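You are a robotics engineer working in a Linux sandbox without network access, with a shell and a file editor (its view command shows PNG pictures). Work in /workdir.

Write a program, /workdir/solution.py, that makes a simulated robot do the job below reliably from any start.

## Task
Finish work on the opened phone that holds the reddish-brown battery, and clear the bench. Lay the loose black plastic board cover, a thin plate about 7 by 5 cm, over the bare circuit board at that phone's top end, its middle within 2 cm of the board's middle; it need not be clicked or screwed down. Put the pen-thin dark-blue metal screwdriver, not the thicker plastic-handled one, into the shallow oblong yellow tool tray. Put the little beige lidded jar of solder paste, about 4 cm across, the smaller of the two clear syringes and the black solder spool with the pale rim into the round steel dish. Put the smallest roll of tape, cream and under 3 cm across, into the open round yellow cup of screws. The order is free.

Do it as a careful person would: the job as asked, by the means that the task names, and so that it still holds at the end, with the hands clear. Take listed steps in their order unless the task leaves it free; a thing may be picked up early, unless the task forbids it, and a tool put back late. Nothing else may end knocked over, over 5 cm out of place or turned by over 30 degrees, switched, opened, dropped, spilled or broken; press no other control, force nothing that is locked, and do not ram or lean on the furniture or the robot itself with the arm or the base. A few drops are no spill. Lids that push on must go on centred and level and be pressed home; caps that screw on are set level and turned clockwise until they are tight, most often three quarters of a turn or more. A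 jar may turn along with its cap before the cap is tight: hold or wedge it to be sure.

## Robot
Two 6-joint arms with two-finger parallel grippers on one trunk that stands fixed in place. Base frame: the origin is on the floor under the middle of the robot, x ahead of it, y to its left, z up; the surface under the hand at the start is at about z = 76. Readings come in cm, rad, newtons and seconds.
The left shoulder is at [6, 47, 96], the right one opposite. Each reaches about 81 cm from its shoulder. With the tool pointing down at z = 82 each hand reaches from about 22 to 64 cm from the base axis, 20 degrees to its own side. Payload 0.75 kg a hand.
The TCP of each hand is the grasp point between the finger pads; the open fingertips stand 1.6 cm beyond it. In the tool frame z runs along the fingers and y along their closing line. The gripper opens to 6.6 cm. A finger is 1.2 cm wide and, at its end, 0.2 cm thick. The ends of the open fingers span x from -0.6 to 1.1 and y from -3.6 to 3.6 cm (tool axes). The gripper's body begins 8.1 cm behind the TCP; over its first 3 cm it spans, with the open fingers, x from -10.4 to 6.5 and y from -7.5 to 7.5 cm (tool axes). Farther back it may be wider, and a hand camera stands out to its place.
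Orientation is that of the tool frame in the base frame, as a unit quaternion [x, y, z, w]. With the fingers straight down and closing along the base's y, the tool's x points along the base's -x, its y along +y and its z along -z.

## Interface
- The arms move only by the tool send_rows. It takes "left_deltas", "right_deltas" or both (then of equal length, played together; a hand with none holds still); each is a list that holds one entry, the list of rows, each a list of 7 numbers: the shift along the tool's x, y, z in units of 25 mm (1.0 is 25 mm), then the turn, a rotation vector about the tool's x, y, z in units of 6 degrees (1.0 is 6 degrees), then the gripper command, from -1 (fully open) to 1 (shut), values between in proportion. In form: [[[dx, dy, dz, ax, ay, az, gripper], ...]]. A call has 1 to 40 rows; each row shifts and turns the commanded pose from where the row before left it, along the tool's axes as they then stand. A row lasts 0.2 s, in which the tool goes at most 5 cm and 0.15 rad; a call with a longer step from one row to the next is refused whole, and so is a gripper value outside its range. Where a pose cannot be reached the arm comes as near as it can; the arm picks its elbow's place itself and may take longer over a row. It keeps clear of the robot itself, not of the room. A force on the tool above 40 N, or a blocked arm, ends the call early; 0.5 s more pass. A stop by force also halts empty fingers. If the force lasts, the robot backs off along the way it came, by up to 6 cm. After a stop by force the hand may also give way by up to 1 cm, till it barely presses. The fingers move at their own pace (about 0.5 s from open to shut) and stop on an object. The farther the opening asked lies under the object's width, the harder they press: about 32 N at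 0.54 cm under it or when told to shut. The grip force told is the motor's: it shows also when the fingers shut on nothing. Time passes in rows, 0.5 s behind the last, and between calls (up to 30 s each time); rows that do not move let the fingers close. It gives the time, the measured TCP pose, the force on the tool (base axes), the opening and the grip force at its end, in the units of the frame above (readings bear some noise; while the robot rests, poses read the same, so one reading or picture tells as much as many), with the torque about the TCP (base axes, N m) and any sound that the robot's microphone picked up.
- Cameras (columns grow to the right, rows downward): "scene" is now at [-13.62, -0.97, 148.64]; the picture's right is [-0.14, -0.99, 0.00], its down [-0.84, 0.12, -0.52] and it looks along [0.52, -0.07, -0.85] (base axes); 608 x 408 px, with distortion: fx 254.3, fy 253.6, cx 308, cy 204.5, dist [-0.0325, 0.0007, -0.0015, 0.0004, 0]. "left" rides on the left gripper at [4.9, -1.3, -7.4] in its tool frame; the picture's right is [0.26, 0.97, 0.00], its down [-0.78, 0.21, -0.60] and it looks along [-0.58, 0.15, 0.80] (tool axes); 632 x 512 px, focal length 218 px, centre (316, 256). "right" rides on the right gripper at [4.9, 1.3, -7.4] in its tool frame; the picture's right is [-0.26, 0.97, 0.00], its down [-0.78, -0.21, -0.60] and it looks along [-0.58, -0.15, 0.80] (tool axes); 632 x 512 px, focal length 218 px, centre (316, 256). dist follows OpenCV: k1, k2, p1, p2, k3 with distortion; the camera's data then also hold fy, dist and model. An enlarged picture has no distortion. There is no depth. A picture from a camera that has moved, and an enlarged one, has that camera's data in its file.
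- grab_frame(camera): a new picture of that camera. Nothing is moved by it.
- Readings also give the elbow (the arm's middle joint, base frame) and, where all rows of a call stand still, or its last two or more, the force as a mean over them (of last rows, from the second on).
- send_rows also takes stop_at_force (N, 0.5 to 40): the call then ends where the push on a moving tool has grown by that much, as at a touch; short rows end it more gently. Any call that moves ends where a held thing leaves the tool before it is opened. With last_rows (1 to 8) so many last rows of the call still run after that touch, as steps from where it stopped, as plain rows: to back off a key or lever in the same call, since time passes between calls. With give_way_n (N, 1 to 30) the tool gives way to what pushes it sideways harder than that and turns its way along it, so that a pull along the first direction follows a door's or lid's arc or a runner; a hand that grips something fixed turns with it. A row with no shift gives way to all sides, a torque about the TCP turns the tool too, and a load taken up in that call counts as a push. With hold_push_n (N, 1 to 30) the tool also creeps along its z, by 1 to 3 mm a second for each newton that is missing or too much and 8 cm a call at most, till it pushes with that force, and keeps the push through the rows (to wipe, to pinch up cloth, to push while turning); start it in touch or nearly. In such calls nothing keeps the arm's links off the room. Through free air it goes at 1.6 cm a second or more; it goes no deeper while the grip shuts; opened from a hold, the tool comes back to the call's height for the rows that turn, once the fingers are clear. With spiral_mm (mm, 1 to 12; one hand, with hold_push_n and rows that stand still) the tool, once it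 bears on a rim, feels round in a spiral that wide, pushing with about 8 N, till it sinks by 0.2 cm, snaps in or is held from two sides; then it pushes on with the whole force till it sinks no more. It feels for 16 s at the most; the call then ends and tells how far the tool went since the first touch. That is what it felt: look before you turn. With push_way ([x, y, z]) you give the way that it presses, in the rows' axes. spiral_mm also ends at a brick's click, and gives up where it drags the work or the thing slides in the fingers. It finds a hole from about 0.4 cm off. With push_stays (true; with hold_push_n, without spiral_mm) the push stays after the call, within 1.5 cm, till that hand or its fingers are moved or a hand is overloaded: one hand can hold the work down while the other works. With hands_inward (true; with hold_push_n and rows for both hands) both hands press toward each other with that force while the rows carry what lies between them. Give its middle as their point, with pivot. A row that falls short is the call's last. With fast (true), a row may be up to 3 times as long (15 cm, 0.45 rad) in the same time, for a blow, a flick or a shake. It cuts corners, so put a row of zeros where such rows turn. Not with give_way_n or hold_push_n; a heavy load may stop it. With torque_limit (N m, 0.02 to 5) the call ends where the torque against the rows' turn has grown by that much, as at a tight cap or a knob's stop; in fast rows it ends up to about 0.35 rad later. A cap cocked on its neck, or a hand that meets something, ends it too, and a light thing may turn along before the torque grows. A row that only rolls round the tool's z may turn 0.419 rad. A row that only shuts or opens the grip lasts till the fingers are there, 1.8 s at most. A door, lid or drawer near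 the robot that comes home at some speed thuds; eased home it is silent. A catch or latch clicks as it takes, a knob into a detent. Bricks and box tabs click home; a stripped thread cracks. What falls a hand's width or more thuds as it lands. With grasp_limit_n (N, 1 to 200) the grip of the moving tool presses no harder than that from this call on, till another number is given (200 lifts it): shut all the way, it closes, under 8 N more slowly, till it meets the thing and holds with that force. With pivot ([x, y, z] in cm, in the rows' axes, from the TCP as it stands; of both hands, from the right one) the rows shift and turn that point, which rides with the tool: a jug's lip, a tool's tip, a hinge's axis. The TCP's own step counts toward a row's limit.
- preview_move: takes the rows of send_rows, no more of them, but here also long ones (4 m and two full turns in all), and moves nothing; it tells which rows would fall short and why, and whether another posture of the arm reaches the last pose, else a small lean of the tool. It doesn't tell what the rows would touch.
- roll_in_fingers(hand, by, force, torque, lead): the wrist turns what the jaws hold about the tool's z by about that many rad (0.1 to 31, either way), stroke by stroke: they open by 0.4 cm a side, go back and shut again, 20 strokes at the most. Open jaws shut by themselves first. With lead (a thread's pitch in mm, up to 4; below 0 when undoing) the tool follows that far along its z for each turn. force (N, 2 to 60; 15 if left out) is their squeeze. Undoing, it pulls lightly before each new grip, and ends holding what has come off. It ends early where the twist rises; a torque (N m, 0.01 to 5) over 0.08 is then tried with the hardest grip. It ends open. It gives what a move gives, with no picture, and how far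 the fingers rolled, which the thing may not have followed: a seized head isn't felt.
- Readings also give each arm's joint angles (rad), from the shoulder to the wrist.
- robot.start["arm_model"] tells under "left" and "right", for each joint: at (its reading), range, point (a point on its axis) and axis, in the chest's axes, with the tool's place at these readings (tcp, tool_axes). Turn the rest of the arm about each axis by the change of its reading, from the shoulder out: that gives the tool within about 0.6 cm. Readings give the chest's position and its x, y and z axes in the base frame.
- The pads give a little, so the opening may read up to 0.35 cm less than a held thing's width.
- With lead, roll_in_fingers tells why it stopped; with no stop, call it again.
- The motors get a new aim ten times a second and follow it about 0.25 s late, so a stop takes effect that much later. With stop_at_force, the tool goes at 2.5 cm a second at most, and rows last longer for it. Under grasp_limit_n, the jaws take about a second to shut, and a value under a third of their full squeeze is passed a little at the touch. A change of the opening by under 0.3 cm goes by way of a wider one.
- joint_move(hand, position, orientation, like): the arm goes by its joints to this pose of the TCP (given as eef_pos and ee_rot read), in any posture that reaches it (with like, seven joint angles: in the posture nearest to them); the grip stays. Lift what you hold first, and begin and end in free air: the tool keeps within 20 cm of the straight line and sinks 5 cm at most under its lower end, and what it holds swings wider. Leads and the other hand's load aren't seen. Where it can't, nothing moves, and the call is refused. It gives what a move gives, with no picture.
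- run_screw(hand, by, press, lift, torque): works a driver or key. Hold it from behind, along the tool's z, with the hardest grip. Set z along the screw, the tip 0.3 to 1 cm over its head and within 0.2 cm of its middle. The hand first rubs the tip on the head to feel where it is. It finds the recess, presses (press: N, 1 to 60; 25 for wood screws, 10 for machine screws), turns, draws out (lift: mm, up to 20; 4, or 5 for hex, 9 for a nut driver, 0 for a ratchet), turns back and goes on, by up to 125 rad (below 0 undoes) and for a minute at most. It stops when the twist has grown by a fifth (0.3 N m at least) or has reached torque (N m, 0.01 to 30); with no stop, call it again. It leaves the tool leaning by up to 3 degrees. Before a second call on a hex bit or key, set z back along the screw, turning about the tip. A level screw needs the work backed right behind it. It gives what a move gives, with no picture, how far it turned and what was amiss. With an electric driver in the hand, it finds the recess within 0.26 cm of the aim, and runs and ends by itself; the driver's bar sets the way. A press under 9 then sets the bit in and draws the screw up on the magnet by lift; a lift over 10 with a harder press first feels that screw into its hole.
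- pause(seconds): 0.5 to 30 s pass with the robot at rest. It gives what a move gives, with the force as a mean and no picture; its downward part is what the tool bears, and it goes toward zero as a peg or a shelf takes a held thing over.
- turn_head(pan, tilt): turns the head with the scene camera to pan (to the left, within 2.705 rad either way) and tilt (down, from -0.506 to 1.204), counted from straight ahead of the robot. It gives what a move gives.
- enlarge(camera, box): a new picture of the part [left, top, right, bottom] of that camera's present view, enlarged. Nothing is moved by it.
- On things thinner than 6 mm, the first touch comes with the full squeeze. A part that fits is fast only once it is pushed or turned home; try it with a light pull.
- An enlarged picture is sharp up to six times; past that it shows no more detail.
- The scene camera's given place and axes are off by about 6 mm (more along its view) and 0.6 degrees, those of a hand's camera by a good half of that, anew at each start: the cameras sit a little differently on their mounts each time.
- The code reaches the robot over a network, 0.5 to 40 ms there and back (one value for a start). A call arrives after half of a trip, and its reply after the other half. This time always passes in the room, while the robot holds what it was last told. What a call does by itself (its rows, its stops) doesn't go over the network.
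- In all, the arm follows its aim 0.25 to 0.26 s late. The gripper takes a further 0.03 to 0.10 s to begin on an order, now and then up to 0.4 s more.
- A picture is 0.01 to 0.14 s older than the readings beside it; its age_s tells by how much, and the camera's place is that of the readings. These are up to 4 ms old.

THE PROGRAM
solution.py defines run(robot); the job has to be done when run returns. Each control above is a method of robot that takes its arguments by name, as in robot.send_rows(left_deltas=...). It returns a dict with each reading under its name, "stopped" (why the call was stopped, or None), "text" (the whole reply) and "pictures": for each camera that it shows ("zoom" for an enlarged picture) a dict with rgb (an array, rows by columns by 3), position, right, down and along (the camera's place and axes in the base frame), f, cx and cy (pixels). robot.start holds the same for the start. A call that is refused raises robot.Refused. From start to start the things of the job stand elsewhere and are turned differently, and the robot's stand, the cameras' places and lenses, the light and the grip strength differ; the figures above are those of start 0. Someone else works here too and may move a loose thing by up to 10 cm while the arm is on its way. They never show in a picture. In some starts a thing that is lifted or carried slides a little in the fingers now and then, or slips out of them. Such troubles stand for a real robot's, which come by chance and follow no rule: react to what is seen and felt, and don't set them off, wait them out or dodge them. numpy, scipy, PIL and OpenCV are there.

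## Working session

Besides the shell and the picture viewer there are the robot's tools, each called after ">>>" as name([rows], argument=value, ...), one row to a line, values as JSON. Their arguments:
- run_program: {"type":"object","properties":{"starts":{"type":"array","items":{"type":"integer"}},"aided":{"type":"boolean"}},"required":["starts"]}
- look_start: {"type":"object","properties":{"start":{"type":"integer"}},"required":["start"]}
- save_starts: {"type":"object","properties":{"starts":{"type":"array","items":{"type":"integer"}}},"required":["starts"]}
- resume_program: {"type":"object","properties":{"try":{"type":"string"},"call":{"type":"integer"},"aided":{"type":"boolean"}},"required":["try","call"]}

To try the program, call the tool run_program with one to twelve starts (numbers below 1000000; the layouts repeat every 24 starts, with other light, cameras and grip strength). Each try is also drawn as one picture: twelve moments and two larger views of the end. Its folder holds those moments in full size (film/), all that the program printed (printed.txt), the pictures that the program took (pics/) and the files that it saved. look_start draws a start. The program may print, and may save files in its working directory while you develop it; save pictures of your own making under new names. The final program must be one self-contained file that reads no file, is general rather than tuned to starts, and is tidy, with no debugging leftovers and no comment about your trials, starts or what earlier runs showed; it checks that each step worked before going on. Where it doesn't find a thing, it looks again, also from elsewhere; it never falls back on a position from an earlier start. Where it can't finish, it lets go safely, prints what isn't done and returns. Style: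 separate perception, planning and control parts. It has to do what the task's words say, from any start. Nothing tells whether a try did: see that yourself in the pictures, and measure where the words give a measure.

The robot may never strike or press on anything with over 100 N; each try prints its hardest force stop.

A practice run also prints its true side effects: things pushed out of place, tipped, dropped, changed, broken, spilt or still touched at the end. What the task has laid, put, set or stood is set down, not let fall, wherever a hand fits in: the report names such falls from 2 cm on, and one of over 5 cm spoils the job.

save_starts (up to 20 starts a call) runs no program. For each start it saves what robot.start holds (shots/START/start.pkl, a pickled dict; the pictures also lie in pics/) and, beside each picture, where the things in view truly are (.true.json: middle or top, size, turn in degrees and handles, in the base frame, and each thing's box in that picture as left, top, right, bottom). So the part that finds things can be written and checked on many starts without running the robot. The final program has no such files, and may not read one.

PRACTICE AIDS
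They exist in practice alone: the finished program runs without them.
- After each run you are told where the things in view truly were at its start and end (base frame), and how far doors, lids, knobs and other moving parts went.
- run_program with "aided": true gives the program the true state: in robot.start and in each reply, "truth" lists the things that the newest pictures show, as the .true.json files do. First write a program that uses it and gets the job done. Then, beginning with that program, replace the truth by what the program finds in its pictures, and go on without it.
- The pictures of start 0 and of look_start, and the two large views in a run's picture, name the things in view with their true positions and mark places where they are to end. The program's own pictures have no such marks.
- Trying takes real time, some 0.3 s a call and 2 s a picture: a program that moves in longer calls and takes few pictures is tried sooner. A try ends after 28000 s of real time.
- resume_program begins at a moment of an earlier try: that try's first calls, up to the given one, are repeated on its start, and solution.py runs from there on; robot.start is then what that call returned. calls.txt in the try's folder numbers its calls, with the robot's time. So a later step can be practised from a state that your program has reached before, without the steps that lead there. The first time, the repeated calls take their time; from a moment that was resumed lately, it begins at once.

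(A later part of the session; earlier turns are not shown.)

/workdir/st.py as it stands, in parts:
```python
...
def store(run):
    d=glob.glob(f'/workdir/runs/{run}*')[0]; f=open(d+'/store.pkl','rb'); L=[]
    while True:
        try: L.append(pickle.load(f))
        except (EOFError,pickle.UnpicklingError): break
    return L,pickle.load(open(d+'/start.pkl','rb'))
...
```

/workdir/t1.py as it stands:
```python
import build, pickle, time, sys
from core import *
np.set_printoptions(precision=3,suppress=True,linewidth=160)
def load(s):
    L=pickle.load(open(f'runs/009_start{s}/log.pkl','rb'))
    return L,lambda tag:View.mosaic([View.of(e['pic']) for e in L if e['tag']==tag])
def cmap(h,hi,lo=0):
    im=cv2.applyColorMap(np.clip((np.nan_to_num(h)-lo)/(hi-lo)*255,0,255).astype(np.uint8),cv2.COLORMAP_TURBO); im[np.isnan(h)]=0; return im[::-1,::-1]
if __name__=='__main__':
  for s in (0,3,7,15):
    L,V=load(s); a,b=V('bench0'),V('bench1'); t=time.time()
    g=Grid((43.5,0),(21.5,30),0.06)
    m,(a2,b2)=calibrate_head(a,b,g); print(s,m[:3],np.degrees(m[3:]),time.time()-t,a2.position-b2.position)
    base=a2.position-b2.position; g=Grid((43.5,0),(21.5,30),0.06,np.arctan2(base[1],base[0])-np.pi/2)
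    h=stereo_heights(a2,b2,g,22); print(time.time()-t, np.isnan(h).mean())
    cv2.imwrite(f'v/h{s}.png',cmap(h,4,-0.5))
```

```bash
cd /workdir; cat src/h_plan.py
```

```text
# ======================================================================================
# Planning: grasps, resting places and ways
# ======================================================================================

@dataclass(frozen=True)
class Grip:
    """How a kind of thing is held: across its y, at a spot that the tips reach past by `depth`."""
    width: float
    spot: tuple
    depth: float
    force: float
    tilts: tuple = (0, 10, 20, 27, 33, 39)   # of the hand as it grips, in degrees
    leans: tuple = (0,)                      # of the thing as it is let go

    @property
    def opening(self):
        return min(self.width + 1.5, WIDEST_GAP)

    @property
    def release(self):
        return self.width + 0.55

    def fits(self, gap):
        return self.width - 0.5 < gap < self.width + 0.4


GRIPS = {
    COVER: Grip(5.0, (0, 0, 0.1), 0.2, 32, tilts=(0, 10)),
    SCREWDRIVER: Grip(0.9, (1.5, 0, 0), 0.33, 32, tilts=(0, 10, 20, 30)),
    SYRINGE: Grip(0.95, (0.2, 0, 0), 0.33, 32, tilts=(0, 10, 20, 30)),
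    TAPE: Grip(2.66, (0, 0, 0.85), 0.4, 32, tilts=(0, 15, 27, 39), leans=(0, 6, 12, 18, 24)),
    SPOOL: Grip(4.05, (0, 0, 2.1), 0.65, 32),
    JAR: Grip(3.4, (0, 0, 2.4), 0.6, 32),
}
BOARD_MIDDLE = np.array([5.1, 0.0, 0.7])   # in the phone's frame
OVER_RIM = 0.5     # how far over the board the cover is let go, so that the tips clear the rim
HOVER = 5.0        # how far over a thing the hand stops to look
CARRY_GAP = 1.3    # how far over all below a thing is carried


def strain(spare, least, ample):
    """The cost of having so little to spare: none from `ample` on, 1 at `least`, endless below."""
    return np.where(spare < least, np.inf, np.clip((ample - spare) / (ample - least), 0, 1) ** 2)


def both_ways(degrees):
    return np.radians(np.union1d(degrees, np.negative(degrees)))


def grasps(kind):
    """Tool poses in the thing's frame, each with its cost."""
    grip = GRIPS[kind]
    for tilt in both_ways(grip.tilts):
        for flip in (0, np.pi) if kind.period else (0,):
            rotation = turn(flip * UP) @ turn([0, tilt, 0]) @ DOWN
            pads = rotation @ [PAD_MIDDLE, 0, FINGER_TIP - grip.depth]
            yield pose_of(grip.spot - pads, rotation), (tilt / np.radians(1.5 * max(grip.tilts))) ** 2


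def skin(kind):
    """Points on the thing's skin, in its frame."""
    points = kind.outline[:, 0]
    if kind is SCREWDRIVER:
        points = np.concatenate([points, pieces_of([(-5.4, 0, 0), (-2.5, 0, 0)])[:, 0]])
    if kind.radius:
        return np.concatenate([points[::2], points[1::2, [0, 2, 1]]])
    return np.concatenate([points, points * [1, 1, 0]])


def body(thing):
    """Points all through a thing."""
    shells = [skin(thing.kind) * [part, part, 1] for part in np.linspace(0.3, 1, 8)]
    return carry(thing.pose, np.concatenate(shells))


def walls(vessel):
    """Points close together on the rim and the wall of a vessel."""
    lines = vessel.kind.outline
    if vessel.kind in FLOORS:
        radius, _, height = vessel.kind.bounds[1]
        lines = np.concatenate([circle(radius - 0.1 - (0.3 + 0.05 * radius) * (1 - part), part * height)
                                for part in np.linspace(0.25, 1, 4)] + [circle(radius, height)])
    return carry(vessel.pose, np.linspace(lines[:, 0], lines[:, 1], 5).reshape(-1, 3))


def tops_near(points, spots, radius):
    """For each spot, the z of the highest of the points that lie within the radius from above."""
    grid = Grid(BENCH_MIDDLE, np.add(BENCH_HALF, 8), radius / 4)
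    columns, rows = np.clip(np.rint(grid.cells(points)), 0, np.array(grid.shape[::-1]) - 1).T
    tops = np.full(grid.shape, BENCH_Z)
    np.maximum.at(tops, (rows.astype(int), columns.astype(int)), points[:, 2])
    return grid.sample(cv2.dilate(tops, cv2.getStructuringElement(cv2.MORPH_ELLIPSE, (9, 9))), spots)


def park_pose(arm):
    """Where a hand waits: beside the trunk, out of the head's view of the bench."""
    side = np.sign(arm.model.shoulder[1])
    return pose_of((3, 26 * side, 104), turn(-1.7 * side * UP) @ DOWN)


def joint_way(model, poses):
    """Joint angles that lead evenly through the poses."""
    stops = model.inverse(np.array(poses))[0]
    return np.concatenate([np.linspace(here, there, int(np.abs(there - here).max() / 0.03) + 2)
                           for here, there in zip(stops[:-1], stops[1:])])


@dataclass(frozen=True)
class Places:
    """Poses that a thing has or may be given, their costs, and what is round them."""
    poses: np.ndarray
    costs: np.ndarray
    space: Space
    level: float   # the lowest z for the finger tips

    def varied(self, changes, costs):
        """The places, with each pose changed in each of the ways, given in its own frame."""
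        return replace(self, poses=(self.poses[:, None] @ changes).reshape(-1, 4, 4),
                       costs=np.add.outer(self.costs, costs).ravel())

    def spun(self, kind):
        """The places, with each pose turned in all ways that leave the thing as it is."""
        if kind.radius:
            angles = both_ways([0, 10, 20])
            return self.varied(pose_of(np.zeros(3), turns([1, 0, 0], angles)), 2.5 * angles ** 2)
        angles = np.arange(0, 2 * np.pi, kind.period or np.radians(12))
        return self.varied(pose_of(np.zeros(3), turns(UP, angles)), 0 * angles)

    def off_centre(self):
        """The places, with the fingers also to one side of the thing, which they then centre."""
        offsets = np.array([0, 0.35, -0.35, 0.6, -0.6, 0.85, -0.85])
        return self.varied(pose_of(np.outer(offsets, [0, 1, 0])), 5 * np.abs(offsets) ** 2.5)

    def lifted(self, kind):
        """The places, with the thing also a little over the floor, and leaning."""
        drops, leans = np.array([0, 0.6, 1.0, 1.4, 1.75, 2.3]), both_ways(GRIPS[kind].leans)
        drops, leans = np.transpose([(drop, lean) for drop, lean in product(drops, leans)
                                     if drop >= kind.reach * abs(np.sin(lean))])
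        return self.varied(pose_of(np.outer(drops, UP), turns([0, 1, 0], leans)),
                           0.2 * drops ** 2 + (drops > 2) + 1.5 * leans ** 2)

    def gripped(self, grasp, gap, shunned, may_brush=False):
        """The costs, with those of the fingers' nearness to things and of shunned tool poses."""
        tools, points = self.poses @ grasp, finger_points(gap)
        clearances = self.space.clearance(tools, points[::7])
        hopeful = clearances > 0.12
        clearances[hopeful] = self.space.clearance(tools[hopeful], points)
        nearness = 2 * strain(clearances, 0.12, 0.6)
        if may_brush:
            brushing = self.space.distance(carry_all(tools, points)) < 0.12
            nearness = np.minimum(nearness, 4 + 30 * brushing.mean(1))
        tips = carry_all(tools, finger_tips(gap))[..., 2].min(1)
        costs = self.costs + nearness + 0.3 * strain(tips - self.level, -0.1, 0.1)
        for gaps in (inverse(tool) @ tools for tool in shunned):
            costs += ((np.linalg.norm(gaps[:, :3, 3], axis=1) < 1.5)
                      & (np.linalg.norm(turn_vector(gaps[:, :3, :3]), axis=1) < 0.4))
        return costs


@dataclass(frozen=True)
class Choice:
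    """A pose of the tool, the thing's pose that goes with it, and what they cost."""
    tool: np.ndarray
    thing: np.ndarray
    cost: float


@dataclass(frozen=True)
class Plan:
    """Which arm brings a thing to its target, and how it picks it up and puts it down."""
    arm: object
    thing: Thing
    target: Thing
    pick: Choice
    put: Choice


class Planner:
    """Chooses hands, grasps, resting places and ways for the bench as a survey shows it."""

    def __init__(self, survey, room):
        self.survey = survey
        self.vessels = survey.vessels()
        self.tray = survey.find(TRAY)
        self.space = room_space(room, self.obstacles())

    def obstacles(self, *taken_away):
        rims = [walls(vessel) for vessel in self.vessels + [self.tray] if vessel is not None]
        return np.concatenate([self.survey.points_without([*self.vessels, *taken_away])] + rims)

    def posture_cost(self, model, joints):
        """The cost of the arm's and the hand's nearness to the room, and of joints near a stop."""
        centres, radii = model.balls(joints)
        hand = carry_all(model.forward(joints)[0], HAND_BALLS[:, :3])
        return (3 * strain((self.space.distance(centres) - radii).min(1), 0.8, 3.5)
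                + 2 * strain((self.space.distance(hand) - HAND_BALLS[:, 3]).min(1), 0.6, 3.0)
                + strain(model.play(joints), 0.1, 0.45))

    def reach_cost(self, model, tools):
        """The cost of having the tool at each of the poses, and the joint angles for it."""
        joints, spare = model.inverse(tools)
        cost = self.posture_cost(model, joints) + 2 * strain(spare, 0.7, 5.0)
        return cost + 0.01 * joints[:, 5] ** 2, joints

    def best_of(self, model, poses, grasp, costs, count=6):
        """The cheapest few of a thing's poses for an arm, each with another roll of the wrist."""
        order = np.argsort(costs)[:6000]
        order = order[np.isfinite(costs[order])]
        if not len(order):
            return []
        poses, tools = poses[order], poses[order] @ grasp
        low, joints = self.reach_cost(model, tools)
        high, _ = self.reach_cost(model, shifted(tools, HOVER * UP))
        totals = costs[order] + 0.7 * low + 0.3 * high
        ranks = np.argsort(totals)
        _, firsts = np.unique(np.rint(joints[ranks, 5] / 0.5), return_index=True)
        return [Choice(tools[index], poses[index], totals[index])
                for index in ranks[np.sort(firsts)[:count]] if np.isfinite(totals[index])]

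    def over_board(self, phone):
        """Places for the cover; it shuns the side on which something lies against the phone."""
        offsets = np.linspace(-0.5, 0.5, 11)
        middles = BOARD_MIDDLE + OVER_RIM * UP + np.outer(offsets, [0, 1, 0])
        poses = phone.pose @ pose_of(middles, turn(np.pi / 2 * UP))
        beside = self.obstacles(phone)
        beside = beside[beside[:, 2] > phone.level + BOARD_MIDDLE[2]] + OVER_RIM * UP
        space = near_space(poses[0, :3, 3], phone.level, beside)
        clearances = space.clearance(poses, skin(COVER))
        costs = 3 * strain(clearances, 0.0, 2.0) + 0.5 * offsets ** 2
        return Places(poses, costs, space, phone.level)

    def inside(self, kind, vessel, contents):
        """Places on the floor of a vessel, clear of its wall and of its contents."""
        points = [self.survey.points_without(self.vessels + [vessel]), walls(vessel)]
        points += [body(thing) for thing in contents]
        if vessel.kind in FLOORS:
            rim = vessel.level + vessel.kind.bounds[1][2]
            around = Grid(vessel.position, (7, 7), 0.12).all_points(rim)
            points.append(around[np.abs(vessel.outside(around) - 0.8) < 0.8])
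        level = self.survey.floor_of(vessel)
        step, spin = {TRAY: (0.15, 0.04), DISH: (0.3, 0.2), CUP: (0.5, 0.2)}[vessel.kind]
        space = near_space(vessel.position, level - 0.2, np.concatenate(points))
        spots = Grid(vessel.position, [vessel.kind.reach] * 2, step).all_points(level + kind.radius)
        spots = spots[vessel.outside(spots) < -0.8 * min(kind.reach, 4 if step < 0.2 else 2.5)]
        yaws = np.arange(0, kind.period or 0.1, spin)
        poses = pose_of(spots[:, None], turns(UP, yaws)).reshape(-1, 4, 4)
        clearances = space.distance(carry_all(poses, skin(kind)))
        squeezed = 5 + 20 * np.mean(clearances < 0.1, 1)   # if there is no free place
        costs = np.minimum(2 * strain(clearances.min(1), 0.1, 0.55), squeezed)
        best = np.argsort(costs)[:3000]
        return Places(poses[best], costs[best], space, level)

    @staticmethod
    def crowding(kind, places, dish, ample):
        """The cost of leaving no round of an ample radius free on the dish's floor."""
        floor = Grid(dish.position, (3, 3), 0.3).all_points(places.level + 0.5).reshape(-1, 3)
        floor = floor[dish.outside(floor) < -1.5]
        free = places.space.distance(floor)
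        left = [np.minimum(free, Thing.at(kind, pose).outside(floor)).max() for pose in places.poses]
        return 6 * np.maximum(ample - np.array(left), 0) ** 2

    def resting_places(self, kind, target, contents):
        """The places in which the thing may be let go at its target."""
        if target.kind is PHONE:
            return self.over_board(target).spun(kind)
        places = self.inside(kind, target, contents)
        costs = places.costs
        if kind is SPOOL:   # the loose end of its wire needs room to the wall
            costs = costs + 0.3 * np.sum((places.poses[:, :3, 3] - target.position) ** 2, 1)
        if target.kind is DISH and len(contents) < 2:
            costs = costs + self.crowding(kind, places, target, 2.8 if contents else 3.4)
        best = np.argsort(costs)[:1200 if kind.period else 300]
        places = replace(places, poses=places.poses[best], costs=costs[best]).spun(kind)
        # The fingers fit only part of the way into the cup.
        return places.lifted(kind) if target.kind is CUP else places

    def plan(self, arms, thing, target, contents, shunned):
        """The best plan for the thing; tool poses like the shunned ones cost more."""
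        kind, grip, options = thing.kind, GRIPS[thing.kind], []
        space = near_space(thing.position, thing.level, self.obstacles(thing))
        level = thing.level - 1.0 if kind is COVER else thing.level
        starts = Places(thing.pose[None], np.zeros(1), space, level).spun(kind).off_centre()
        ends = self.resting_places(kind, target, contents)
        for grasp, grasp_cost in grasps(kind):
            costs = grasp_cost + starts.gripped(grasp, grip.opening, shunned, may_brush=True)
            picks = [self.best_of(arm.model, starts.poses, grasp, costs) for arm in arms]
            costs = ends.gripped(grasp, grip.release, shunned) if any(picks) else None
            for arm, own_picks in zip(arms, picks):
                puts = self.best_of(arm.model, ends.poses, grasp, costs) if own_picks else []
                options += [Plan(arm, thing, target, *pair) for pair in product(own_picks, puts)]
        options.sort(key=lambda plan: plan.pick.cost + plan.put.cost
                     + 0.15 * pose_gap(plan.pick.tool, plan.put.tool)[1] ** 2)
        for plan in options[:40]:
            hold = inverse(plan.pick.tool) @ plan.pick.thing
            if self.carry_way(plan, plan.pick.tool, hold)[1]:
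                return plan
        raise Blocked(f"no hand can bring the {kind.name} to the {target.kind.name}")

    def carry_way(self, plan, start, hold):
        """Tool poses that lift a held thing just over all on its way and bring it over its place.

        `hold` is the thing's pose in the tool frame. Also tells whether the way is quite clear.
        """
        kind, obstacles = plan.thing.kind, self.obstacles(plan.thing)
        load = np.concatenate([carry(hold, skin(kind)), finger_tips(GRIPS[kind].width)])
        way = line_of(start, plan.put.thing @ inverse(hold))
        swept = carry_all(way, load)
        levels = way[:, 2, 3]
        lifts = (tops_near(obstacles, swept, 1.6) + CARRY_GAP - swept[..., 2]).max(1)
        needs = np.maximum.accumulate(levels + np.maximum(lifts, 2.0))
        rows = np.arange(len(way))   # the way climbs early, on a ramp
        ramp = (needs - 0.6 * np.abs(rows - rows[:, None] - 2)).max(1)
        lifts = np.maximum(ramp, needs) - levels
        ways = []
        for extra in (0, 1.5, 3, 6):
            raised = shifted(way, np.outer(lifts + extra, UP))
            poses = np.concatenate([line_of(start, raised[0]), raised[1:]])
            costs, joints = self.reach_cost(plan.arm.model, poses)
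            faults = np.isinf(costs[2:]).sum() + 99 * (np.abs(np.diff(joints, axis=0)).max() > 0.5)
            ways.append((faults, poses, not faults))
        return min(ways, key=lambda way: way[0])[1:]

    def free_way(self, model, start, end):
        """The clearest way for an empty hand, as tool poses, and whether it is quite clear."""
        lower = min(start, end, key=lambda pose: pose[2, 3])
        detours = [[pose_of((PLATE_FRONT + 10, y, BENCH_Z + 16), lower[:3, :3])]
                   for y in (-10, 0, 10)]
        ways = []
        for rise, detour in product((2, 5, 10, 15), [[], *detours]):
            first, last = (shifted(pose, rise * UP * (pose[2, 3] < BENCH_Z + 20))
                           for pose in (start, end))
            joints = joint_way(model, [start, first, *detour, last, end])
            poses = model.forward(joints)[0]
            fingers = self.space.clearance(poses, finger_points(WIDEST_GAP)[::5])
            costs = self.posture_cost(model, joints) + strain(fingers, 1.0, 5.0)
            for stop in (start, end):
                costs[np.linalg.norm(poses[:, :3, 3] - stop[:3, 3], axis=1) < 2] = 0
            blocked = np.isinf(costs)
            cost = 10 * blocked.sum() + costs[~blocked].max() + 0.003 * len(poses)
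            ways.append((cost, poses, not blocked.any()))
        return min(ways, key=lambda way: way[0])[1:]
```

```bash
cd /workdir; cat src/i_control.py src/j_job.py
```

```text
# ======================================================================================
# Control: the arms and the cameras
# ======================================================================================

FREE_PACE, CARRY_PACE, SLOW_PACE = 3.0, 1.5, 0.6   # cm a row
# About how far a command must lead each joint to make it turn against its friction.
FRICTION = np.array([2.5, 19.0, 6.0, 2.5, 3.5, 3.0]) / 1000
# Turns of the joints that are too small to be worth making.
NEGLIGIBLE = np.array([0.8, 0.8, 0.8, 1.6, 1.6, 3.2]) / 1000
# How much of what a joint lacks after a move is learnt; an elbow near straight scatters widely.
LEARNING = np.array([0.4, 0.4, 0.15, 0.4, 0.4, 0.4])


def paced(way, pace):
    """Poses along a way, one for each row, at up to `pace` cm (or 0.04 rad for each) a row."""
    gaps = [pose_gap(here, there) for here, there in zip(way[:-1], way[1:])]
    marks = np.cumsum([0] + [max(distance, angle / 0.04, 1e-6) for distance, angle in gaps])
    poses, done = [], 0.0
    while done < marks[-1]:
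        done += min(pace, 0.5 + done, 0.15 + 0.5 * (marks[-1] - done))
        index = min(np.searchsorted(marks, done), len(way) - 1)
        part = min((done - marks[index - 1]) / (marks[index] - marks[index - 1]), 1)
        poses.append(between(way[index - 1], way[index], part))
    return np.array(poses)


def call(robot, control, **arguments):
    """The reply of one of the robot's controls."""
    try:
        return getattr(robot, control)(**arguments)
    except robot.Refused as refusal:
        raise Trouble(f"{control} was refused: {refusal}") from refusal


class Arm:
    """Moves one arm to true poses, in spite of the give and the friction in its joints.

    `nominal` is the arm as its readings have it, `model` the arm as its camera has found it.
    `bias` and `friction` are learnt from where each move in free air leaves the joints.
    """

    def __init__(self, robot, name):
        start = robot.start
        self.robot, self.name, self.reply = robot, name, start
        chest = pose_of(start["chest position"], np.transpose(start["chest axes"]))
        self.nominal = self.model = ArmModel(start["arm_model"][name], chest)
        self.bias, self.friction = np.zeros(6), FRICTION
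        self.grip, self.force = -1.0, 200
        self.command = None

    def reading(self, name):
        return self.reply[f"{self.name}_{name}"]

    @property
    def read_pose(self):
        rotation = Rotation.from_quat(self.reading("ee_rot")).as_matrix()
        return pose_of(self.reading("eef_pos"), rotation)

    @property
    def joints(self):
        return self.nominal.inverse(self.read_pose)[0]

    @property
    def pose(self):
        return self.model.forward(self.joints)[0]

    @property
    def gap(self):
        return self.reading("finger_gap")

    def command_for(self, joints, ways=0):
        """The command that brings the joints to these angles when they come turning these ways."""
        reach = np.linalg.norm((self.nominal.forward(joints)[2] - self.nominal.shoulder)[:2])
        sag = self.bias + [0, -0.00054 * reach, -0.006, 0, 0, 0]
        return self.nominal.forward(joints + sag + ways * self.friction)[0]

    def take_up_command(self):
        """Gives the arm a known command, which leaves it where it stands."""
        goal = self.command_for(self.joints)
        self.reply = call(self.robot, "joint_move", hand=self.name, position=goal[:3, 3].tolist(),
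                          orientation=Rotation.from_matrix(goal[:3, :3]).as_quat().tolist(),
                          like=list(self.reading("joint angles")))
        self.command = goal

    def send(self, commands):
        """Runs a row for each commanded pose, and more rows where they lie far apart."""
        if self.command is None:
            self.take_up_command()
        poses = lines_through(self.command, *commands, stride=3.5)[1:]
        for part in np.array_split(poses, (len(poses) - 1) // 40 + 1):
            steps = np.linalg.inv([self.command, *part[:-1]]) @ part
            rows = np.column_stack([steps[:, :3, 3] / 2.5,
                                    np.degrees(turn_vector(steps[:, :3, :3])) / 6,
                                    np.full(len(steps), self.grip)])
            self.reply = call(self.robot, "send_rows", grasp_limit_n=self.force,
                              **{f"{self.name}_deltas": [rows.tolist()]})
            self.command = None if self.reply["stopped"] else part[-1]
            if self.reply["stopped"]:
                raise Trouble(f"the {self.name} arm stopped: {self.reply['stopped']}")

    def follow(self, way, pace, touching=False):
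        """Goes through true poses at up to `pace` cm a row, starting and ending softly."""
        aims, spare = self.model.inverse(paced(way, pace))
        if spare.min() < 0.05 or self.model.play(aims).min() < 0:
            raise Trouble(f"the {self.name} hand's way is out of reach")
        held, ways, commands = self.joints, np.zeros(6), []
        for aim in aims:
            turning = np.abs(aim - held) > NEGLIGIBLE
            ways = np.where(turning, np.sign(aim - held), ways)
            if not commands:   # the friction is taken up before the hand sets off
                commands.append(self.command_for(held, ways))
            held = np.where(turning, aim, held)
            commands.append(self.command_for(held, ways))
        self.send(commands)
        if not touching:
            lack = LEARNING * np.abs(ways) * np.clip(held - self.joints, -0.01, 0.01)
            self.bias = self.bias + lack
            self.friction = np.clip(self.friction + ways * lack, 0.3 * FRICTION, 3 * FRICTION)

    def move(self, *goals, pace=1.0, touching=False):
        self.follow(lines_through(self.pose, *goals, stride=0.5), pace, touching)

    def is_at(self, goal, within):
        distance, angle = pose_gap(self.pose, goal)
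        return distance < within and angle < 0.1 * within

    def line_up(self, goal):
        """Brings the hand straight over the goal, at the height that it has."""
        over = shifted(goal, (self.pose[2, 3] - goal[2, 3]) * UP)
        for _ in range(2):
            if not self.is_at(over, 0.25):
                self.move(over)
        if not self.is_at(over, 0.8):
            raise Trouble(f"the {self.name} hand does not get to its goal")

    def lower(self, goal):
        """Goes down to the goal or till it touches; gives how far over the goal it has stayed.

        The last bit is felt out in steps, by which the friction is neither eased nor reversed.
        """
        def height():
            return self.pose[2, 3] - goal[2, 3]

        self.line_up(goal)
        learnt = self.bias, self.friction
        self.move(shifted(goal, 0.8 * UP), pace=SLOW_PACE)
        if height() > 1.6:
            self.bias, self.friction = learnt
        for _ in range(4):
            before, step = height(), min(height(), 0.45)
            if step > 0.08:
                self.send([shifted(self.command, -part * step * UP) for part in (0.6, 1)])
            if before - height() < step / 3:
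                break
        return height()

    def ease(self):
        """Takes the strain off the joints, so that the hand stays put when its load changes."""
        self.send([self.command_for(self.joints)])

    def set_gap(self, gap, force=200):
        if self.command is None:
            self.take_up_command()
        self.grip, self.force = float(np.clip(1 - 2 * gap / WIDEST_GAP, -1, 1)), force
        self.send([self.command] * 2)


class HandCamera:
    """Looks through a hand's camera, and so learns where the arm truly is."""

    def __init__(self, robot, arm):
        self.robot, self.arm = robot, arm
        given = View.of(robot.start["pictures"][arm.name]).pose
        self.mount = self.given_mount = inverse(arm.read_pose) @ given
        self.fixes = []   # joint readings, each with the tool's true pose

    def take(self):
        name = self.arm.name
        return View.of(call(self.robot, "grab_frame", camera=name)["pictures"][name])

    def calibrate(self):
        views, gaps = [], []
        for gap in (WIDEST_GAP, 4.6, 2.2):
            self.arm.set_gap(gap)
            views.append(self.take().at(self.given_mount))
            gaps.append(self.arm.gap)
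        self.mount = calibrate_hand_camera(views, gaps)

    def look(self, survey, load=None):
        """A glance at the bench; `load` is the skin of a held thing, in the tool frame."""
        arm, view = self.arm, self.take()
        joints = arm.nominal.inverse(view.pose @ inverse(self.given_mount))[0]
        masked = without_fingers(view.at(self.mount), arm.gap)
        if load is not None:
            masked = masked.without(load)
        expected = masked.at(arm.model.forward(joints)[0] @ self.mount)
        known = len(self.fixes) >= 2
        view = register(expected, survey, True) if known else None
        view = view or register(expected, survey, False)
        if view is not None and (not known or pose_gap(view.pose, expected.pose)[0] < 2.0):
            self.fixes = self.fixes[-11:] + [(joints, view.pose @ inverse(self.mount))]
            arm.model = arm.nominal.fitted(*map(np.array, zip(*self.fixes)))
        elif not known:
            raise Trouble(f"the {arm.name} hand's view does not match the bench")
        return Glance(masked.at(arm.model.forward(joints)[0] @ self.mount))


class Head:
    """Takes enlarged pictures from several pans, whose parallax gives depth."""

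    def __init__(self, robot):
        self.robot, self.error = robot, None

    def view(self, pan, tilt, area=None):
        """A sharp view of the points of an area, or of all that the camera shows."""
        call(self.robot, "turn_head", pan=pan, tilt=tilt)
        whole = View.of(call(self.robot, "grab_frame", camera="scene")["pictures"]["scene"])
        low, high = bounds = np.array([(0, 0), whole.free.shape[::-1]])
        if area is not None:
            pixels = np.clip(whole.project(area), *bounds)
            low, high = pixels.min(0), pixels.max(0)
        size, tiles = (high - low) / 2, []
        for cell in np.ndindex(2, 2):
            box = np.clip([low + size * cell - 3, low + size * cell + size + 3], *bounds)
            box = np.rint(box).astype(int).ravel().tolist()
            tiles.append(call(self.robot, "enlarge", camera="scene", box=box)["pictures"]["zoom"])
        return View.mosaic([View.of(tile) for tile in tiles])

    def bench_pair(self, pans=(0.55, -0.55), tilt=0.93):
        area = [[x, y, BENCH_Z] for x in (22, 65) for y in (-30, 30)]
        return [self.view(pan, tilt, area) for pan in pans]

    def room_pairs(self, pan=0.0):
        views = [self.view(pan + aside, 0.62) for aside in (0.75, 0.0, -0.75)]
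        return [views[:2], views[1:]]

    def calibrated(self, pair):
        return [view.nudged(self.error) for view in pair]

    def room(self, pairs):
        """The points of the room."""
        points = np.concatenate([room_points(*self.calibrated(pair)) for pair in pairs])
        return without_strays(points, 1.0, 40)

    def first_look(self):
        """The room and a survey of the bench; the camera is calibrated by the views of both."""
        room, bench = self.room_pairs(), self.bench_pair()
        self.error = calibrate_head([bench, *room])
        return self.room(room), Survey(*self.calibrated(bench))

    def survey(self, first, *aim):
        """A later survey than the first one."""
        return Survey(*self.calibrated(self.bench_pair(*aim)), first)


# ======================================================================================
# Control: bringing one thing to its place
# ======================================================================================

class Transfer:
    """One try at carrying out a plan.

    `missed` lists the sightings by the head that a hand's camera has failed to confirm.
    """

    def __init__(self, plan, planner, camera, missed):
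        self.plan, self.planner, self.camera, self.missed = plan, planner, camera, missed
        self.arm, self.kind = plan.arm, plan.thing.kind
        self.grip = GRIPS[self.kind]
        self.hold = None      # the thing's pose in the tool frame, once it is held
        self.laid = None      # the thing where it was set down
        self.aim = plan.pick.tool   # the planned pose that the hand is making for

    def run(self):
        self.approach()
        try:
            way = self.pick_up()
            try:
                self.bring_over(way)
                self.set_down()
            except Trouble:
                self.put_back(way)
                raise
        finally:
            self.withdraw()

    def look(self):
        load = None if self.hold is None else carry(self.hold, skin(self.kind))
        return self.camera.look(self.planner.survey, load)

    def checked(self, glance, thing):
        """The thing as the glance shows it; the head's word counts if it has said so twice."""
        seen = glance.confirm(thing)
        if seen is None and not any(thing.is_near(other, 0.5) for other in self.missed):
            self.missed.append(thing)
            raise Trouble(f"the {thing.kind.name} is no longer where it was")
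        return seen or thing

    def holds(self):
        return self.grip.fits(self.arm.gap)

    def approach(self):
        hover = shifted(self.plan.pick.tool, HOVER * UP)
        way, clear = self.planner.free_way(self.arm.model, self.arm.pose, hover)
        if not clear:
            raise Blocked(f"the {self.arm.name} hand has no clear way to the {self.kind.name}")
        self.arm.set_gap(self.grip.opening)
        self.arm.follow(way, FREE_PACE)

    def pick_up(self):
        """Grips the thing; gives the way along which to carry it."""
        arm, thing, flat = self.arm, self.plan.thing, self.kind is COVER
        seen = self.checked(self.look(), thing)
        correction = seen.pose @ inverse(thing.pose)
        goal = correction @ self.plan.pick.tool
        arm.move(shifted(goal, 3.5 * UP), shifted(goal, 1.8 * UP))
        self.checked(self.look(), seen)
        # A flat thing is gripped with the tips pressed on the bench.
        if arm.lower(shifted(goal, -0.15 * flat * UP)) > 0.8:
            raise Trouble(f"the fingers can't get down beside the {self.kind.name}")
        arm.set_gap(0, self.grip.force)
        if not self.holds():
            arm.set_gap(self.grip.opening)
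            raise Trouble(f"the fingers got no good hold of the {self.kind.name}")
        self.hold = inverse(arm.pose) @ correction @ self.plan.pick.thing
        self.hold[1, 3] = 0
        return self.planner.carry_way(self.plan, arm.pose, self.hold)[0]

    def bring_over(self, way):
        """Lifts the thing and carries it over its place, checking the hold after either."""
        for leg, touching in ((way[:3], True), (way[2:], False)):
            self.arm.follow(leg, CARRY_PACE, touching)
            if not self.holds():
                raise Trouble(f"the {self.kind.name} slipped out of the fingers")
            self.aim = self.plan.put.tool

    def set_down(self):
        self.checked(self.look(), self.plan.target)
        if self.arm.lower(shifted(self.plan.put.thing @ inverse(self.hold), 0.1 * UP)) > 1.3:
            raise Trouble(f"the {self.kind.name} can't be lowered to its place")
        self.laid = Thing.at(self.kind, self.arm.pose @ self.hold)
        self.let_go()

    def let_go(self):
        self.arm.ease()
        self.hold = None
        self.arm.set_gap(self.grip.release)

    def put_back(self, way):
        """Brings a thing that is still held back to where it lay, and lets go."""
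        for _ in range(2):
            with suppress(Trouble):
                if self.hold is not None:
                    self.arm.set_gap(0, self.grip.force)
                if self.hold is not None and self.holds():
                    back = way[nearest_of(way, self.arm.pose)::-1]
                    self.arm.follow([self.arm.pose, *back], SLOW_PACE, touching=True)
                break
        if self.hold is not None:
            self.let_go()

    def withdraw(self):
        with suppress(Trouble):
            self.arm.move(shifted(self.arm.pose, HOVER * UP))
            self.look()


# ======================================================================================
# The job
# ======================================================================================

# The syringe may lean on the spool, and the screwdriver may lie against the tape.
TARGETS = {SCREWDRIVER: TRAY, TAPE: CUP, COVER: PHONE, SYRINGE: DISH, JAR: DISH, SPOOL: DISH}
MOST_TRIES = 8
# From where the head and the hands look for a thing that the usual survey doesn't show.
OTHER_AIMS = (((0.0, -0.85), 0.85), ((0.85, 0.0), 1.0))
LOOKOUTS = ((31, 9), (42, 9))


def is_placed(thing, target):
    if thing.level > target.level + (3.0 if target.kind is CUP else 2.2):
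        return False
    if target.kind is PHONE:
        return np.linalg.norm((thing.position - carry(target.pose, BOARD_MIDDLE))[:2]) < 1.25
    beyond_rim = target.outside(carry(thing.pose, skin(thing.kind))).max()
    return beyond_rim < (0.2 if target.kind is TRAY else 0.6)


class Job:
    """Works through the things, and judges by a new survey after each try what is left to do."""

    def __init__(self, robot):
        self.head = Head(robot)
        self.arms = [Arm(robot, name) for name in HANDS]
        self.cameras = {arm: HandCamera(robot, arm) for arm in self.arms}
        self.room = self.survey = self.planner = None
        self.tries = dict.fromkeys(TARGETS, 0)
        self.troubles = {}
        self.shunned = {kind: [] for kind in TARGETS}   # tool poses at which a try has failed
        self.missed = []
        self.laid = {}   # things that were set down in their targets, each with its target then

    def begin(self):
        for arm in self.arms:
            self.cameras[arm].calibrate()
            joints = joint_way(arm.model, [arm.pose, park_pose(arm)])
            arm.follow(arm.model.forward(joints)[0], FREE_PACE)
        self.room, self.survey = self.head.first_look()

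    def park(self):
        for arm in self.arms * 3:
            if not arm.is_at(park_pose(arm), 5.0):
                with suppress(Trouble):
                    way, _ = self.planner.free_way(arm.model, arm.pose, park_pose(arm))
                    arm.follow(way, FREE_PACE)

    def whereabouts(self, kind):
        """The thing as the survey shows it, or else where it went out of sight in its target."""
        seen, target = self.survey.find(kind), self.survey.find(TARGETS[kind])
        if seen is not None or kind not in self.laid:
            return seen
        thing, target_then = self.laid[kind]
        shift = (target or target_then).position - target_then.position
        return replace(thing, position=thing.position + shift)

    def is_done(self, kind):
        thing, target = self.whereabouts(kind), self.survey.find(TARGETS[kind])
        if target is None and kind in self.laid:
            target = self.laid[kind][1]
        return thing is not None and target is not None and is_placed(thing, target)

    def sightings(self, kind):
        """What the survey, other views of the head and the hands' cameras show of a thing."""
        yield from self.survey.sightings(kind)
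        for aim in OTHER_AIMS:
            yield from self.head.survey(self.survey.first, *aim).sightings(kind)
        for arm, (x, y) in product(self.arms, LOOKOUTS):
            lookout = pose_of((x, y * np.sign(arm.model.shoulder[1]), BENCH_Z + 16), DOWN)
            way, clear = self.planner.free_way(arm.model, arm.pose, lookout)
            if clear:
                arm.follow(way, FREE_PACE)
                glance = self.cameras[arm].look(self.survey)
                self.park()
                yield from glance.sightings(kind, self.survey)

    def is_credible(self, thing):
        """A sighting that isn't quite sure counts till a close look has failed to confirm it."""
        missed = any(thing.is_near(other, 1.0) for other in self.missed)
        return thing.score >= thing.kind.least * (1 if missed else 0.8)

    def search(self, kind):
        seen = self.survey.find(kind) or next(filter(self.is_credible, self.sightings(kind)), None)
        if seen is None:
            raise Lost(f"the {kind.name} is nowhere to be seen")
        self.survey.things[kind] = seen
        return seen

    def attempt(self, kind):
        self.planner = Planner(self.survey, self.room)
        thing, target = self.search(kind), self.search(TARGETS[kind])
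        if is_placed(thing, target):
            self.laid[kind] = thing, target
            return
        self.laid.pop(kind, None)
        self.planner = Planner(self.survey, self.room)
        others = [self.whereabouts(other) for other in TARGETS if other is not kind]
        contents = [other for other in others if other and target.outside(other.position) < 0]
        plan = self.planner.plan(self.arms, thing, target, contents, self.shunned[kind])
        transfer = Transfer(plan, self.planner, self.cameras[plan.arm], self.missed)
        try:
            transfer.run()
        except Trouble:
            self.shunned[kind].append(transfer.aim)
            raise
        finally:
            if transfer.laid is not None and is_placed(transfer.laid, target):
                self.laid[kind] = transfer.laid, target

    def next_kind(self):
        """The next thing to bring; one that has failed twice waits for the others."""
        due = [kind for kind in TARGETS if self.tries[kind] < MOST_TRIES and not self.is_done(kind)]
        return min(due, key=lambda kind: self.tries[kind] // 2, default=None)

    def work(self):
        self.begin()
        while kind := self.next_kind():
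            self.tries[kind] += 1
            try:
                self.attempt(kind)
            except Trouble as trouble:
                self.troubles[kind] = str(trouble)
                if isinstance(trouble, Lost):
                    self.tries[kind] += 1
                if isinstance(trouble, Blocked):   # perhaps by a stray of the stereo matching
                    self.room = self.head.room(self.head.room_pairs(0.03 * self.tries[kind]))
            self.park()
            self.survey = self.head.survey(self.survey.first)

    def report(self):
        undone = [kind for kind in TARGETS if self.survey is None or not self.is_done(kind)]
        for kind in undone:
            why = self.troubles.get(kind, "it was not seen in its place")
            print(f"Not done: the {kind.name} to the {TARGETS[kind].name} ({why}).")
        if not undone:
            print("All six things are in their places.")


def run(robot):
    job = Job(robot)
    try:
        job.work()
    except Trouble as trouble:
        print(f"The work had to end: {trouble}.")
    job.report()
```

```bash
cd /workdir; ls runs | tail -12; ls runs/025_start87; grep -n "ATTEMPT\|PLAN\|SURVEY\|dish\|TROUBLE\|STOPPED\|SOUND" runs/025_start87/log.txt | cut -c1-230 | head -60
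```

```text
023_start73
023_start99
024_start69
024_start78
024_start81
024_start99
025_start51
025_start54
025_start72
025_start84
025_start87
025_start99
calls.txt
film
film.png
log.txt
pics
printed.txt
solution.py
start.pkl
store.pkl
11:[46 42] SURVEY 1 gain [0.89 0.94 1.03] 0.8s
15:[46 42]   found1 steel dish [27.74 -5.51 76.  ] yaw 0.0 pitch 0.0 sc 0.71 [0.71, 0.07]
23:[46 42] ATTEMPT screwdriver 1 rss 216 peak 233
24:[46 42] PLAN screwdriver right costs 0.48 0.17 pick [42.09 -0.68 77.7 ] tilt 10.0->67 xh 158.0 put [43.18 -7.49 78.46] tilt 0.0->0 xh -143.3 [0.   0.   1.24] 4.2s
45:[80 111] SURVEY 2 gain [0.89 0.94 1.03] 1.3s
48:[80 111]   found steel dish [27.76 -5.53 76.  ] yaw 0.0 pitch 0.0 sc 0.71 [0.71]
56:[80 111] ATTEMPT small tape roll 1 rss 289 peak 506
57:[80 111] PLAN small tape roll left costs 0.22 2.86 pick [36.29  0.1  78.05] tilt 15.0->12 xh -168.0 put [41.13 23.41 80.14] tilt 39.0->48 xh -132.0 [0.5  0.5  2.25] 10.1s
77:[112 180] SURVEY 3 gain [0.89 0.96 1.03] 0.9s
80:[112 180]   found steel dish [30.52 -5.47 76.  ] yaw 0.0 pitch 0.0 sc 0.75 [0.75]
88:[112 180] ATTEMPT board cover 1 rss 357 peak 506
89:[112 180] PLAN board cover left costs 0.54 2.40 pick [29.93  3.37 77.37] tilt 10.0->90 xh 90.4 put [42.19  6.68 78.57] tilt 10.0->55 xh 55.1 [ 3.9  -3.33  1.2 ] 1.1s
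109:[145 238] SURVEY 4 gain [0.88 0.93 1.  ] 1.3s
112:[145 238]   found steel dish [30.52 -5.45 76.  ] yaw 0.0 pitch 0.0 sc 0.75 [0.75]
120:[145 238] ATTEMPT small syringe 1 rss 372 peak 506
121:[145 238] PLAN small syringe right costs 0.59 1.61 pick [49.94 -0.13 78.85] tilt 28.8->48 xh -176.9 put [30.79 -7.69 77.85] tilt 10.0->-94 xh 175.2 [-0.3  -2.4   0.65] 3.9s
135:[157 282]   confirm steel dish [30.56 -5.47 76.  ] yaw 0.0 pitch 0.0 sc 0.52 | from steel dish [30.52 -5.45 76.  ] yaw 0.0 pitch 0.0 sc 0.75 [(157, [30.6, -5.5, 77.8], 171.0, 0)] 0.0s
141:[177 300] SURVEY 5 gain [0.88 0.93 1.  ] 0.8s
144:[177 300]   found steel dish [30.44 -5.51 76.  ] yaw 0.0 pitch 0.0 sc 0.75 [0.75]
152:[177 300] ATTEMPT solder paste jar 1 rss 355 peak 506
153:[177 300] PLAN solder paste jar right costs 0.25 1.17 pick [26.47 11.94 79.41] tilt 20.0->72 xh -108.0 put [32.84 -5.51 79.56] tilt 20.0->12 xh -168.0 [2.4  0.   0.15] 3.4s
167:[189 339]   confirm steel dish [30.54 -5.47 76.  ] yaw 0.0 pitch 0.0 sc 0.66 | from steel dish [30.44 -5.51 76.  ] yaw 0.0 pitch 0.0 sc 0.75 [(189, [30.5, -5.5, 77.8], 171.0, 0)] 0.0s
173:[209 357] SURVEY 6 gain [0.86 0.93 1.  ] 0.8s
176:[209 357]   found steel dish [30.46 -5.53 76.  ] yaw 0.0 pitch 0.0 sc 0.57 [0.57]
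184:[209 357] ATTEMPT solder spool 1 rss 370 peak 506
185:[209 357] PLAN solder spool right costs 0.95 3.41 pick [54.72  0.22 79.05] tilt 33.0->48 xh -132.0 put [29.43 -4.11 79.2 ] tilt 33.0->156 xh -24.0 [-1.2   1.5   0.15] 1.9s
199:[220 397]   confirm steel dish [30.49 -5.47 76.  ] yaw 0.0 pitch 0.0 sc 0.75 | from steel dish [30.46 -5.53 76.  ] yaw 0.0 pitch 0.0 sc 0.57 [(220, [30.5, -5.5, 77.8], 171.0, 0)] 0.0s
205:[240 416] SURVEY 7 gain [0.88 0.93 1.  ] 0.8s
209:[240 416]   found steel dish [30.64 -5.09 76.  ] yaw 0.0 pitch 0.0 sc 0.45 [0.45]
```

```bash
cd /workdir; cat st.py; cat t48.py
```

```text
from t1 import *
import glob
def unpack(p): return View(cv2.imdecode(p[0],1),p[1],p[2],cv2.imdecode(p[3],0))
def store(run):
    d=glob.glob(f'/workdir/runs/{run}*')[0]; f=open(d+'/store.pkl','rb'); L=[]
    while True:
        try: L.append(pickle.load(f))
        except (EOFError,pickle.UnpicklingError): break
    return L,pickle.load(open(d+'/start.pkl','rb'))
def show(im,g=.7): return (255*(im/255.)**g).astype(np.uint8)[...,::-1].copy()
def surveys(L): return [e for e in L if e['what']=='survey']
def top(e,c=(41,4),h=(19,25),step=0.05,z=76.5):
    return show(unpack(e['views'][0]).top_view(Grid(c,h,step),z)[0][::-1,::-1])
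KINDS={k.name:k for k in (COVER,SCREWDRIVER,SYRINGE,TAPE,SPOOL,JAR,PHONE,TRAY,DISH,CUP)}
def draw(view,things,centre=None,half=110,scale=3,mask=False):
    im=show(view.rgb)
    if mask: im[view.free==0]//=2
    if centre is None: o=np.zeros(2); crop=im
    else:
        c=view.project(centre); o=np.rint(c-half); M=np.float32([[1,0,-o[0]],[0,1,-o[1]]]); crop=cv2.warpAffine(im,M,(2*half,2*half))
    crop=cv2.resize(crop,None,fx=scale,fy=scale,interpolation=cv2.INTER_CUBIC)
    for t,col in zip(things,[(0,255,0),(0,0,255),(255,0,255),(255,255,0)]):
        if t is None: continue
        P=view.project(t.outlines(np.zeros((1,6)),view.position)[0])
        for a,b in np.rint(((P-o+.5)*scale-.5)*16).astype(int): cv2.line(crop,tuple(a),tuple(b),col,1,cv2.LINE_AA,4)
    return crop
import glob,re,numpy as np
np.set_printoptions(precision=2,suppress=True,floatmode='fixed')
for f in sorted(glob.glob('runs/01[5-9]_*/log.txt')+glob.glob('runs/02*/log.txt')):
    out=[]
    for l in open(f):
        if 'ATTEMPT' in l: k=l.split('ATTEMPT')[1].split('rss')[0].split(); k=k[-2][:5]+k[-1]
        if 'STOPPED' in l and 'left the tool' in l: out.append(k+' SLIP')
        if 'inhand' in l:
            a,b=[np.array(x.split(),float) for x in re.findall(r'\[([^\]]*)\]',l)[1:3]]; d=a-b
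            out.append('%s %+.1f %+.1f t%s'%(k,d[0],d[2],l.split()[-1]))
    print(f[5:8]+f[14:16],' | '.join(out))
```

```bash
cd /workdir; sed -n 56,77p runs/025_start87/log.txt | cut -c1-200; python3 - <<'E'
from st import *
L,S=store('025_start87')
for e in L:
    if e['what'] in('survey','look') and 'steel dish' in e['truth']:
        t=e['truth']['steel dish']; print(e['n'],e['what'],e.get('hand'),t['centre'],t.get('yaw'))
E
```

```text
[80 111] ATTEMPT small tape roll 1 rss 289 peak 506
[80 111] PLAN small tape roll left costs 0.22 2.86 pick [36.29  0.1  78.05] tilt 15.0->12 xh -168.0 put [41.13 23.41 80.14] tilt 39.0->48 xh -132.0 [0.5  0.5  2.25] 10.1s
[81 142]   grip left (4.16,) -> 4.18 0.1 [  3.09  26.39 104.31] tilt 0.8->-82 xh 82.5 F [1.5, -0.8, -1.2]
[82 148]   move left [36.29  0.1  83.05] tilt 15.0->11 xh -168.0 off [ 0.06  0.22 -0.07] [0.3 0.  0.1] F [-2.5, 4.2, 4.5] gap 4.18
[83 148]   look left  (462, 310, 297) jump 0.53 2.7 res 0.00 0.0 at [36.65  0.76 83.01] tilt 15.2->18 xh -170.4 0.6s
[83 148]   confirm small tape roll [36.27  0.09 76.  ] yaw 0.0 pitch 0.0 sc 0.89 | from small tape roll [36.25  0.09 76.  ] yaw 0.0 pitch 0.0 sc 0.88 [(83, [36.3, 0.1, 76.5], -87.0, 0)] 0.0s
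[84 150]   move left [36.31  0.1  79.85] tilt 15.0->12 xh -168.0 off [-0.2  -0.2   0.16] [-0.1 -0.  -0.4] F [2.1, -4.2, 5.6] gap 4.18
[85 150]   look left  (234, 172, 91) jump 0.12 0.5 res 0.03 0.1 at [36.14 -0.05 79.92] tilt 15.4->10 xh -168.5 0.5s
[85 150]   confirm small tape roll [36.23  0.09 76.  ] yaw 0.0 pitch 0.0 sc 0.89 | from small tape roll [36.27  0.09 76.  ] yaw 0.0 pitch 0.0 sc 0.89 [(85, [36.3, 0.1, 76.5], -87.0, 0)] 0.0s
[86 152]   move left [36.31  0.1  78.85] tilt 15.0->12 xh -168.0 off [-0.03  0.   -0.03] [ 0.1  0.2 -0.1] F [-8.2, 15.9, 4.1] gap 4.18
[89 155]   grip left (0, 32) -> 2.56 33.1 [36.37 -0.04 78.24] tilt 14.9->10 xh -167.8 F [-4.2, 5.6, 5.9]
[90 157]   move left [36.37 -0.04 79.69] tilt 14.9->10 xh -167.8 off [-0.09  0.1  -0.67] [ 0.4  0.3 -0.1] F [-1.2, 2.9, -8.8] gap 2.56
[91 162]   move left [41.09 23.38 83.95] tilt 38.9->47 xh -131.8 off [-0.06 -0.18 -0.12] [-0.5 -0.   0.1] F [8.9, -11.2, -6.0] gap 2.56
[92 162]   look left  (244, 169, 145) jump 0.11 0.3 res 0.02 0.0 at [41.08 23.2  83.93] tilt 38.6->47 xh -131.1 0.4s
[92 162]   inhand true [ 0.34 -0.05  1.81] expected [ 0.51 -0.    1.62] -50.0 24
[92 162]   confirm screw cup [41.11 23.66 76.  ] yaw 0.0 pitch 0.0 sc 0.32 | from screw cup [41.16 23.5  76.  ] yaw 0.0 pitch 0.0 sc 0.26 [(92, [41.2, 23.7, 77.7], -90.0, 0)] 0.0s
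[93 164]   move left [41.09 23.38 81.23] tilt 38.9->47 xh -131.8 off [-0.04  0.   -0.13] [-0.   0.1 -0.2] F [-1.6, 3.4, 3.8] gap 2.56
[97 168]   grip left (3.21,) -> 3.15 0.1 [41.03 23.48 80.35] tilt 39.1->47 xh -131.8 F [0.7, 1.5, 0.0]
[98 170]   move left [41.03 23.48 85.35] tilt 39.1->47 xh -131.8 off [-0.16  0.13 -0.3 ] [0.1 0.3 0.1] F [-2.7, 2.3, -10.5] gap 3.15
[99 170]   look left  (336, 239, 223) jump 0.02 0.0 res 0.01 0.0 at [40.85 23.6  85.07] tilt 39.0->48 xh -131.9 0.4s
[100 177]   move left [  3.  26. 104.] tilt 0.0->-97 xh 82.6 off [0.13 0.06 0.21] [-0.6 -0.4  0.2] F [-0.4, -12.2, 5.8] gap 3.15
[112 180] SURVEY 3 gain [0.89 0.96 1.03] 0.9s
46 survey None [27.8, -5.5, 77.8] 170.0
49 look right [27.8, -5.5, 77.8] 170.0
51 look right [27.8, -5.5, 77.8] 170.0
59 look right [27.8, -5.5, 77.8] 170.0
67 look right [27.8, -5.5, 77.8] 170.0
80 survey None [27.8, -5.5, 77.8] 170.0
83 look left [30.8, -5.4, 77.8] 171.0
85 look left [30.8, -5.4, 77.8] 171.0
92 look left [30.6, -5.5, 77.8] 171.0
99 look left [30.6, -5.5, 77.8] 171.0
112 survey None [30.6, -5.5, 77.8] 171.0
115 look left [30.6, -5.5, 77.8] 171.0
117 look left [30.6, -5.5, 77.8] 171.0
124 look left [30.6, -5.5, 77.8] 171.0
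132 look left [30.6, -5.5, 77.8] 171.0
145 survey None [30.6, -5.5, 77.8] 171.0
148 look right [30.6, -5.5, 77.8] 171.0
150 look right [30.6, -5.5, 77.8] 171.0
157 look right [30.6, -5.5, 77.8] 171.0
164 look right [30.5, -5.5, 77.8] 171.0
177 survey None [30.5, -5.5, 77.8] 171.0
180 look right [30.5, -5.5, 77.8] 171.0
182 look right [30.5, -5.5, 77.8] 171.0
189 look right [30.5, -5.5, 77.8] 171.0
196 look right [30.5, -5.5, 77.8] 171.0
209 survey None [30.5, -5.5, 77.8] 171.0
212 look right [30.5, -5.5, 77.8] 171.0
214 look right [30.5, -5.5, 77.8] 171.0
220 look right [30.5, -5.5, 77.8] 171.0
227 look right [30.7, -5.1, 77.8] 171.0
240 survey None [30.7, -5.1, 77.8] 171.0
```

```bash
cd /workdir; cat > t54.py <<'E'
from st import *
import sys
for d in sorted(glob.glob('runs/01[4-9]_*')+glob.glob('runs/0[2-9]*')):
    try: L,S=store(d[5:])
    except Exception as e: continue
    last={};out=[]
    for e in L:
        if e['what'] in('survey','look'):
            for n in ('steel dish','tool tray','screw cup','opened phone'):
                if n in e['truth']:
                    c=np.array(e['truth'][n]['centre'])
                    if n in last and np.linalg.norm(c-last[n])>0.9: out.append('%s@%d %s %s'%(n,e['n'],e['what'],(c-last[n]).round(1)))
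                    last[n]=c
    print(d[5:],out)
E
python3 t54.py | grep -v "\[\]"
```

```text
Traceback (most recent call last):
  File "/workdir/t54.py", line 10, in <module>
    if n in e['truth']:
            ~^^^^^^^^^
KeyError: 'truth'
```

```bash
cd /workdir; sed -i "s/if n in e\['truth'\]/if n in e.get('truth',{})/" t54.py; python3 t54.py > v/t54.txt; wc -l v/t54.txt; grep -v "\[\]" v/t54.txt
```

```text
57 v/t54.txt
015_start46 ['steel dish@234 look [-0.6  0.8  0. ]']
018_start51 ['tool tray@269 look [ 0.9 -0.4  0. ]']
019_start59 ['steel dish@80 look [1.8 2.4 0. ]', 'steel dish@94 look [-1.7 -0.9 -0.1]']
019_start61 ['screw cup@127 look [-0.1  0.   4.8]', 'screw cup@140 survey [-38.2   1.4  19.6]', 'screw cup@143 look [  3.5  -3.4 -17.1]']
025_start51 ['opened phone@153 look [0. 1. 0.]']
025_start87 ['steel dish@83 look [3.  0.1 0. ]']
```

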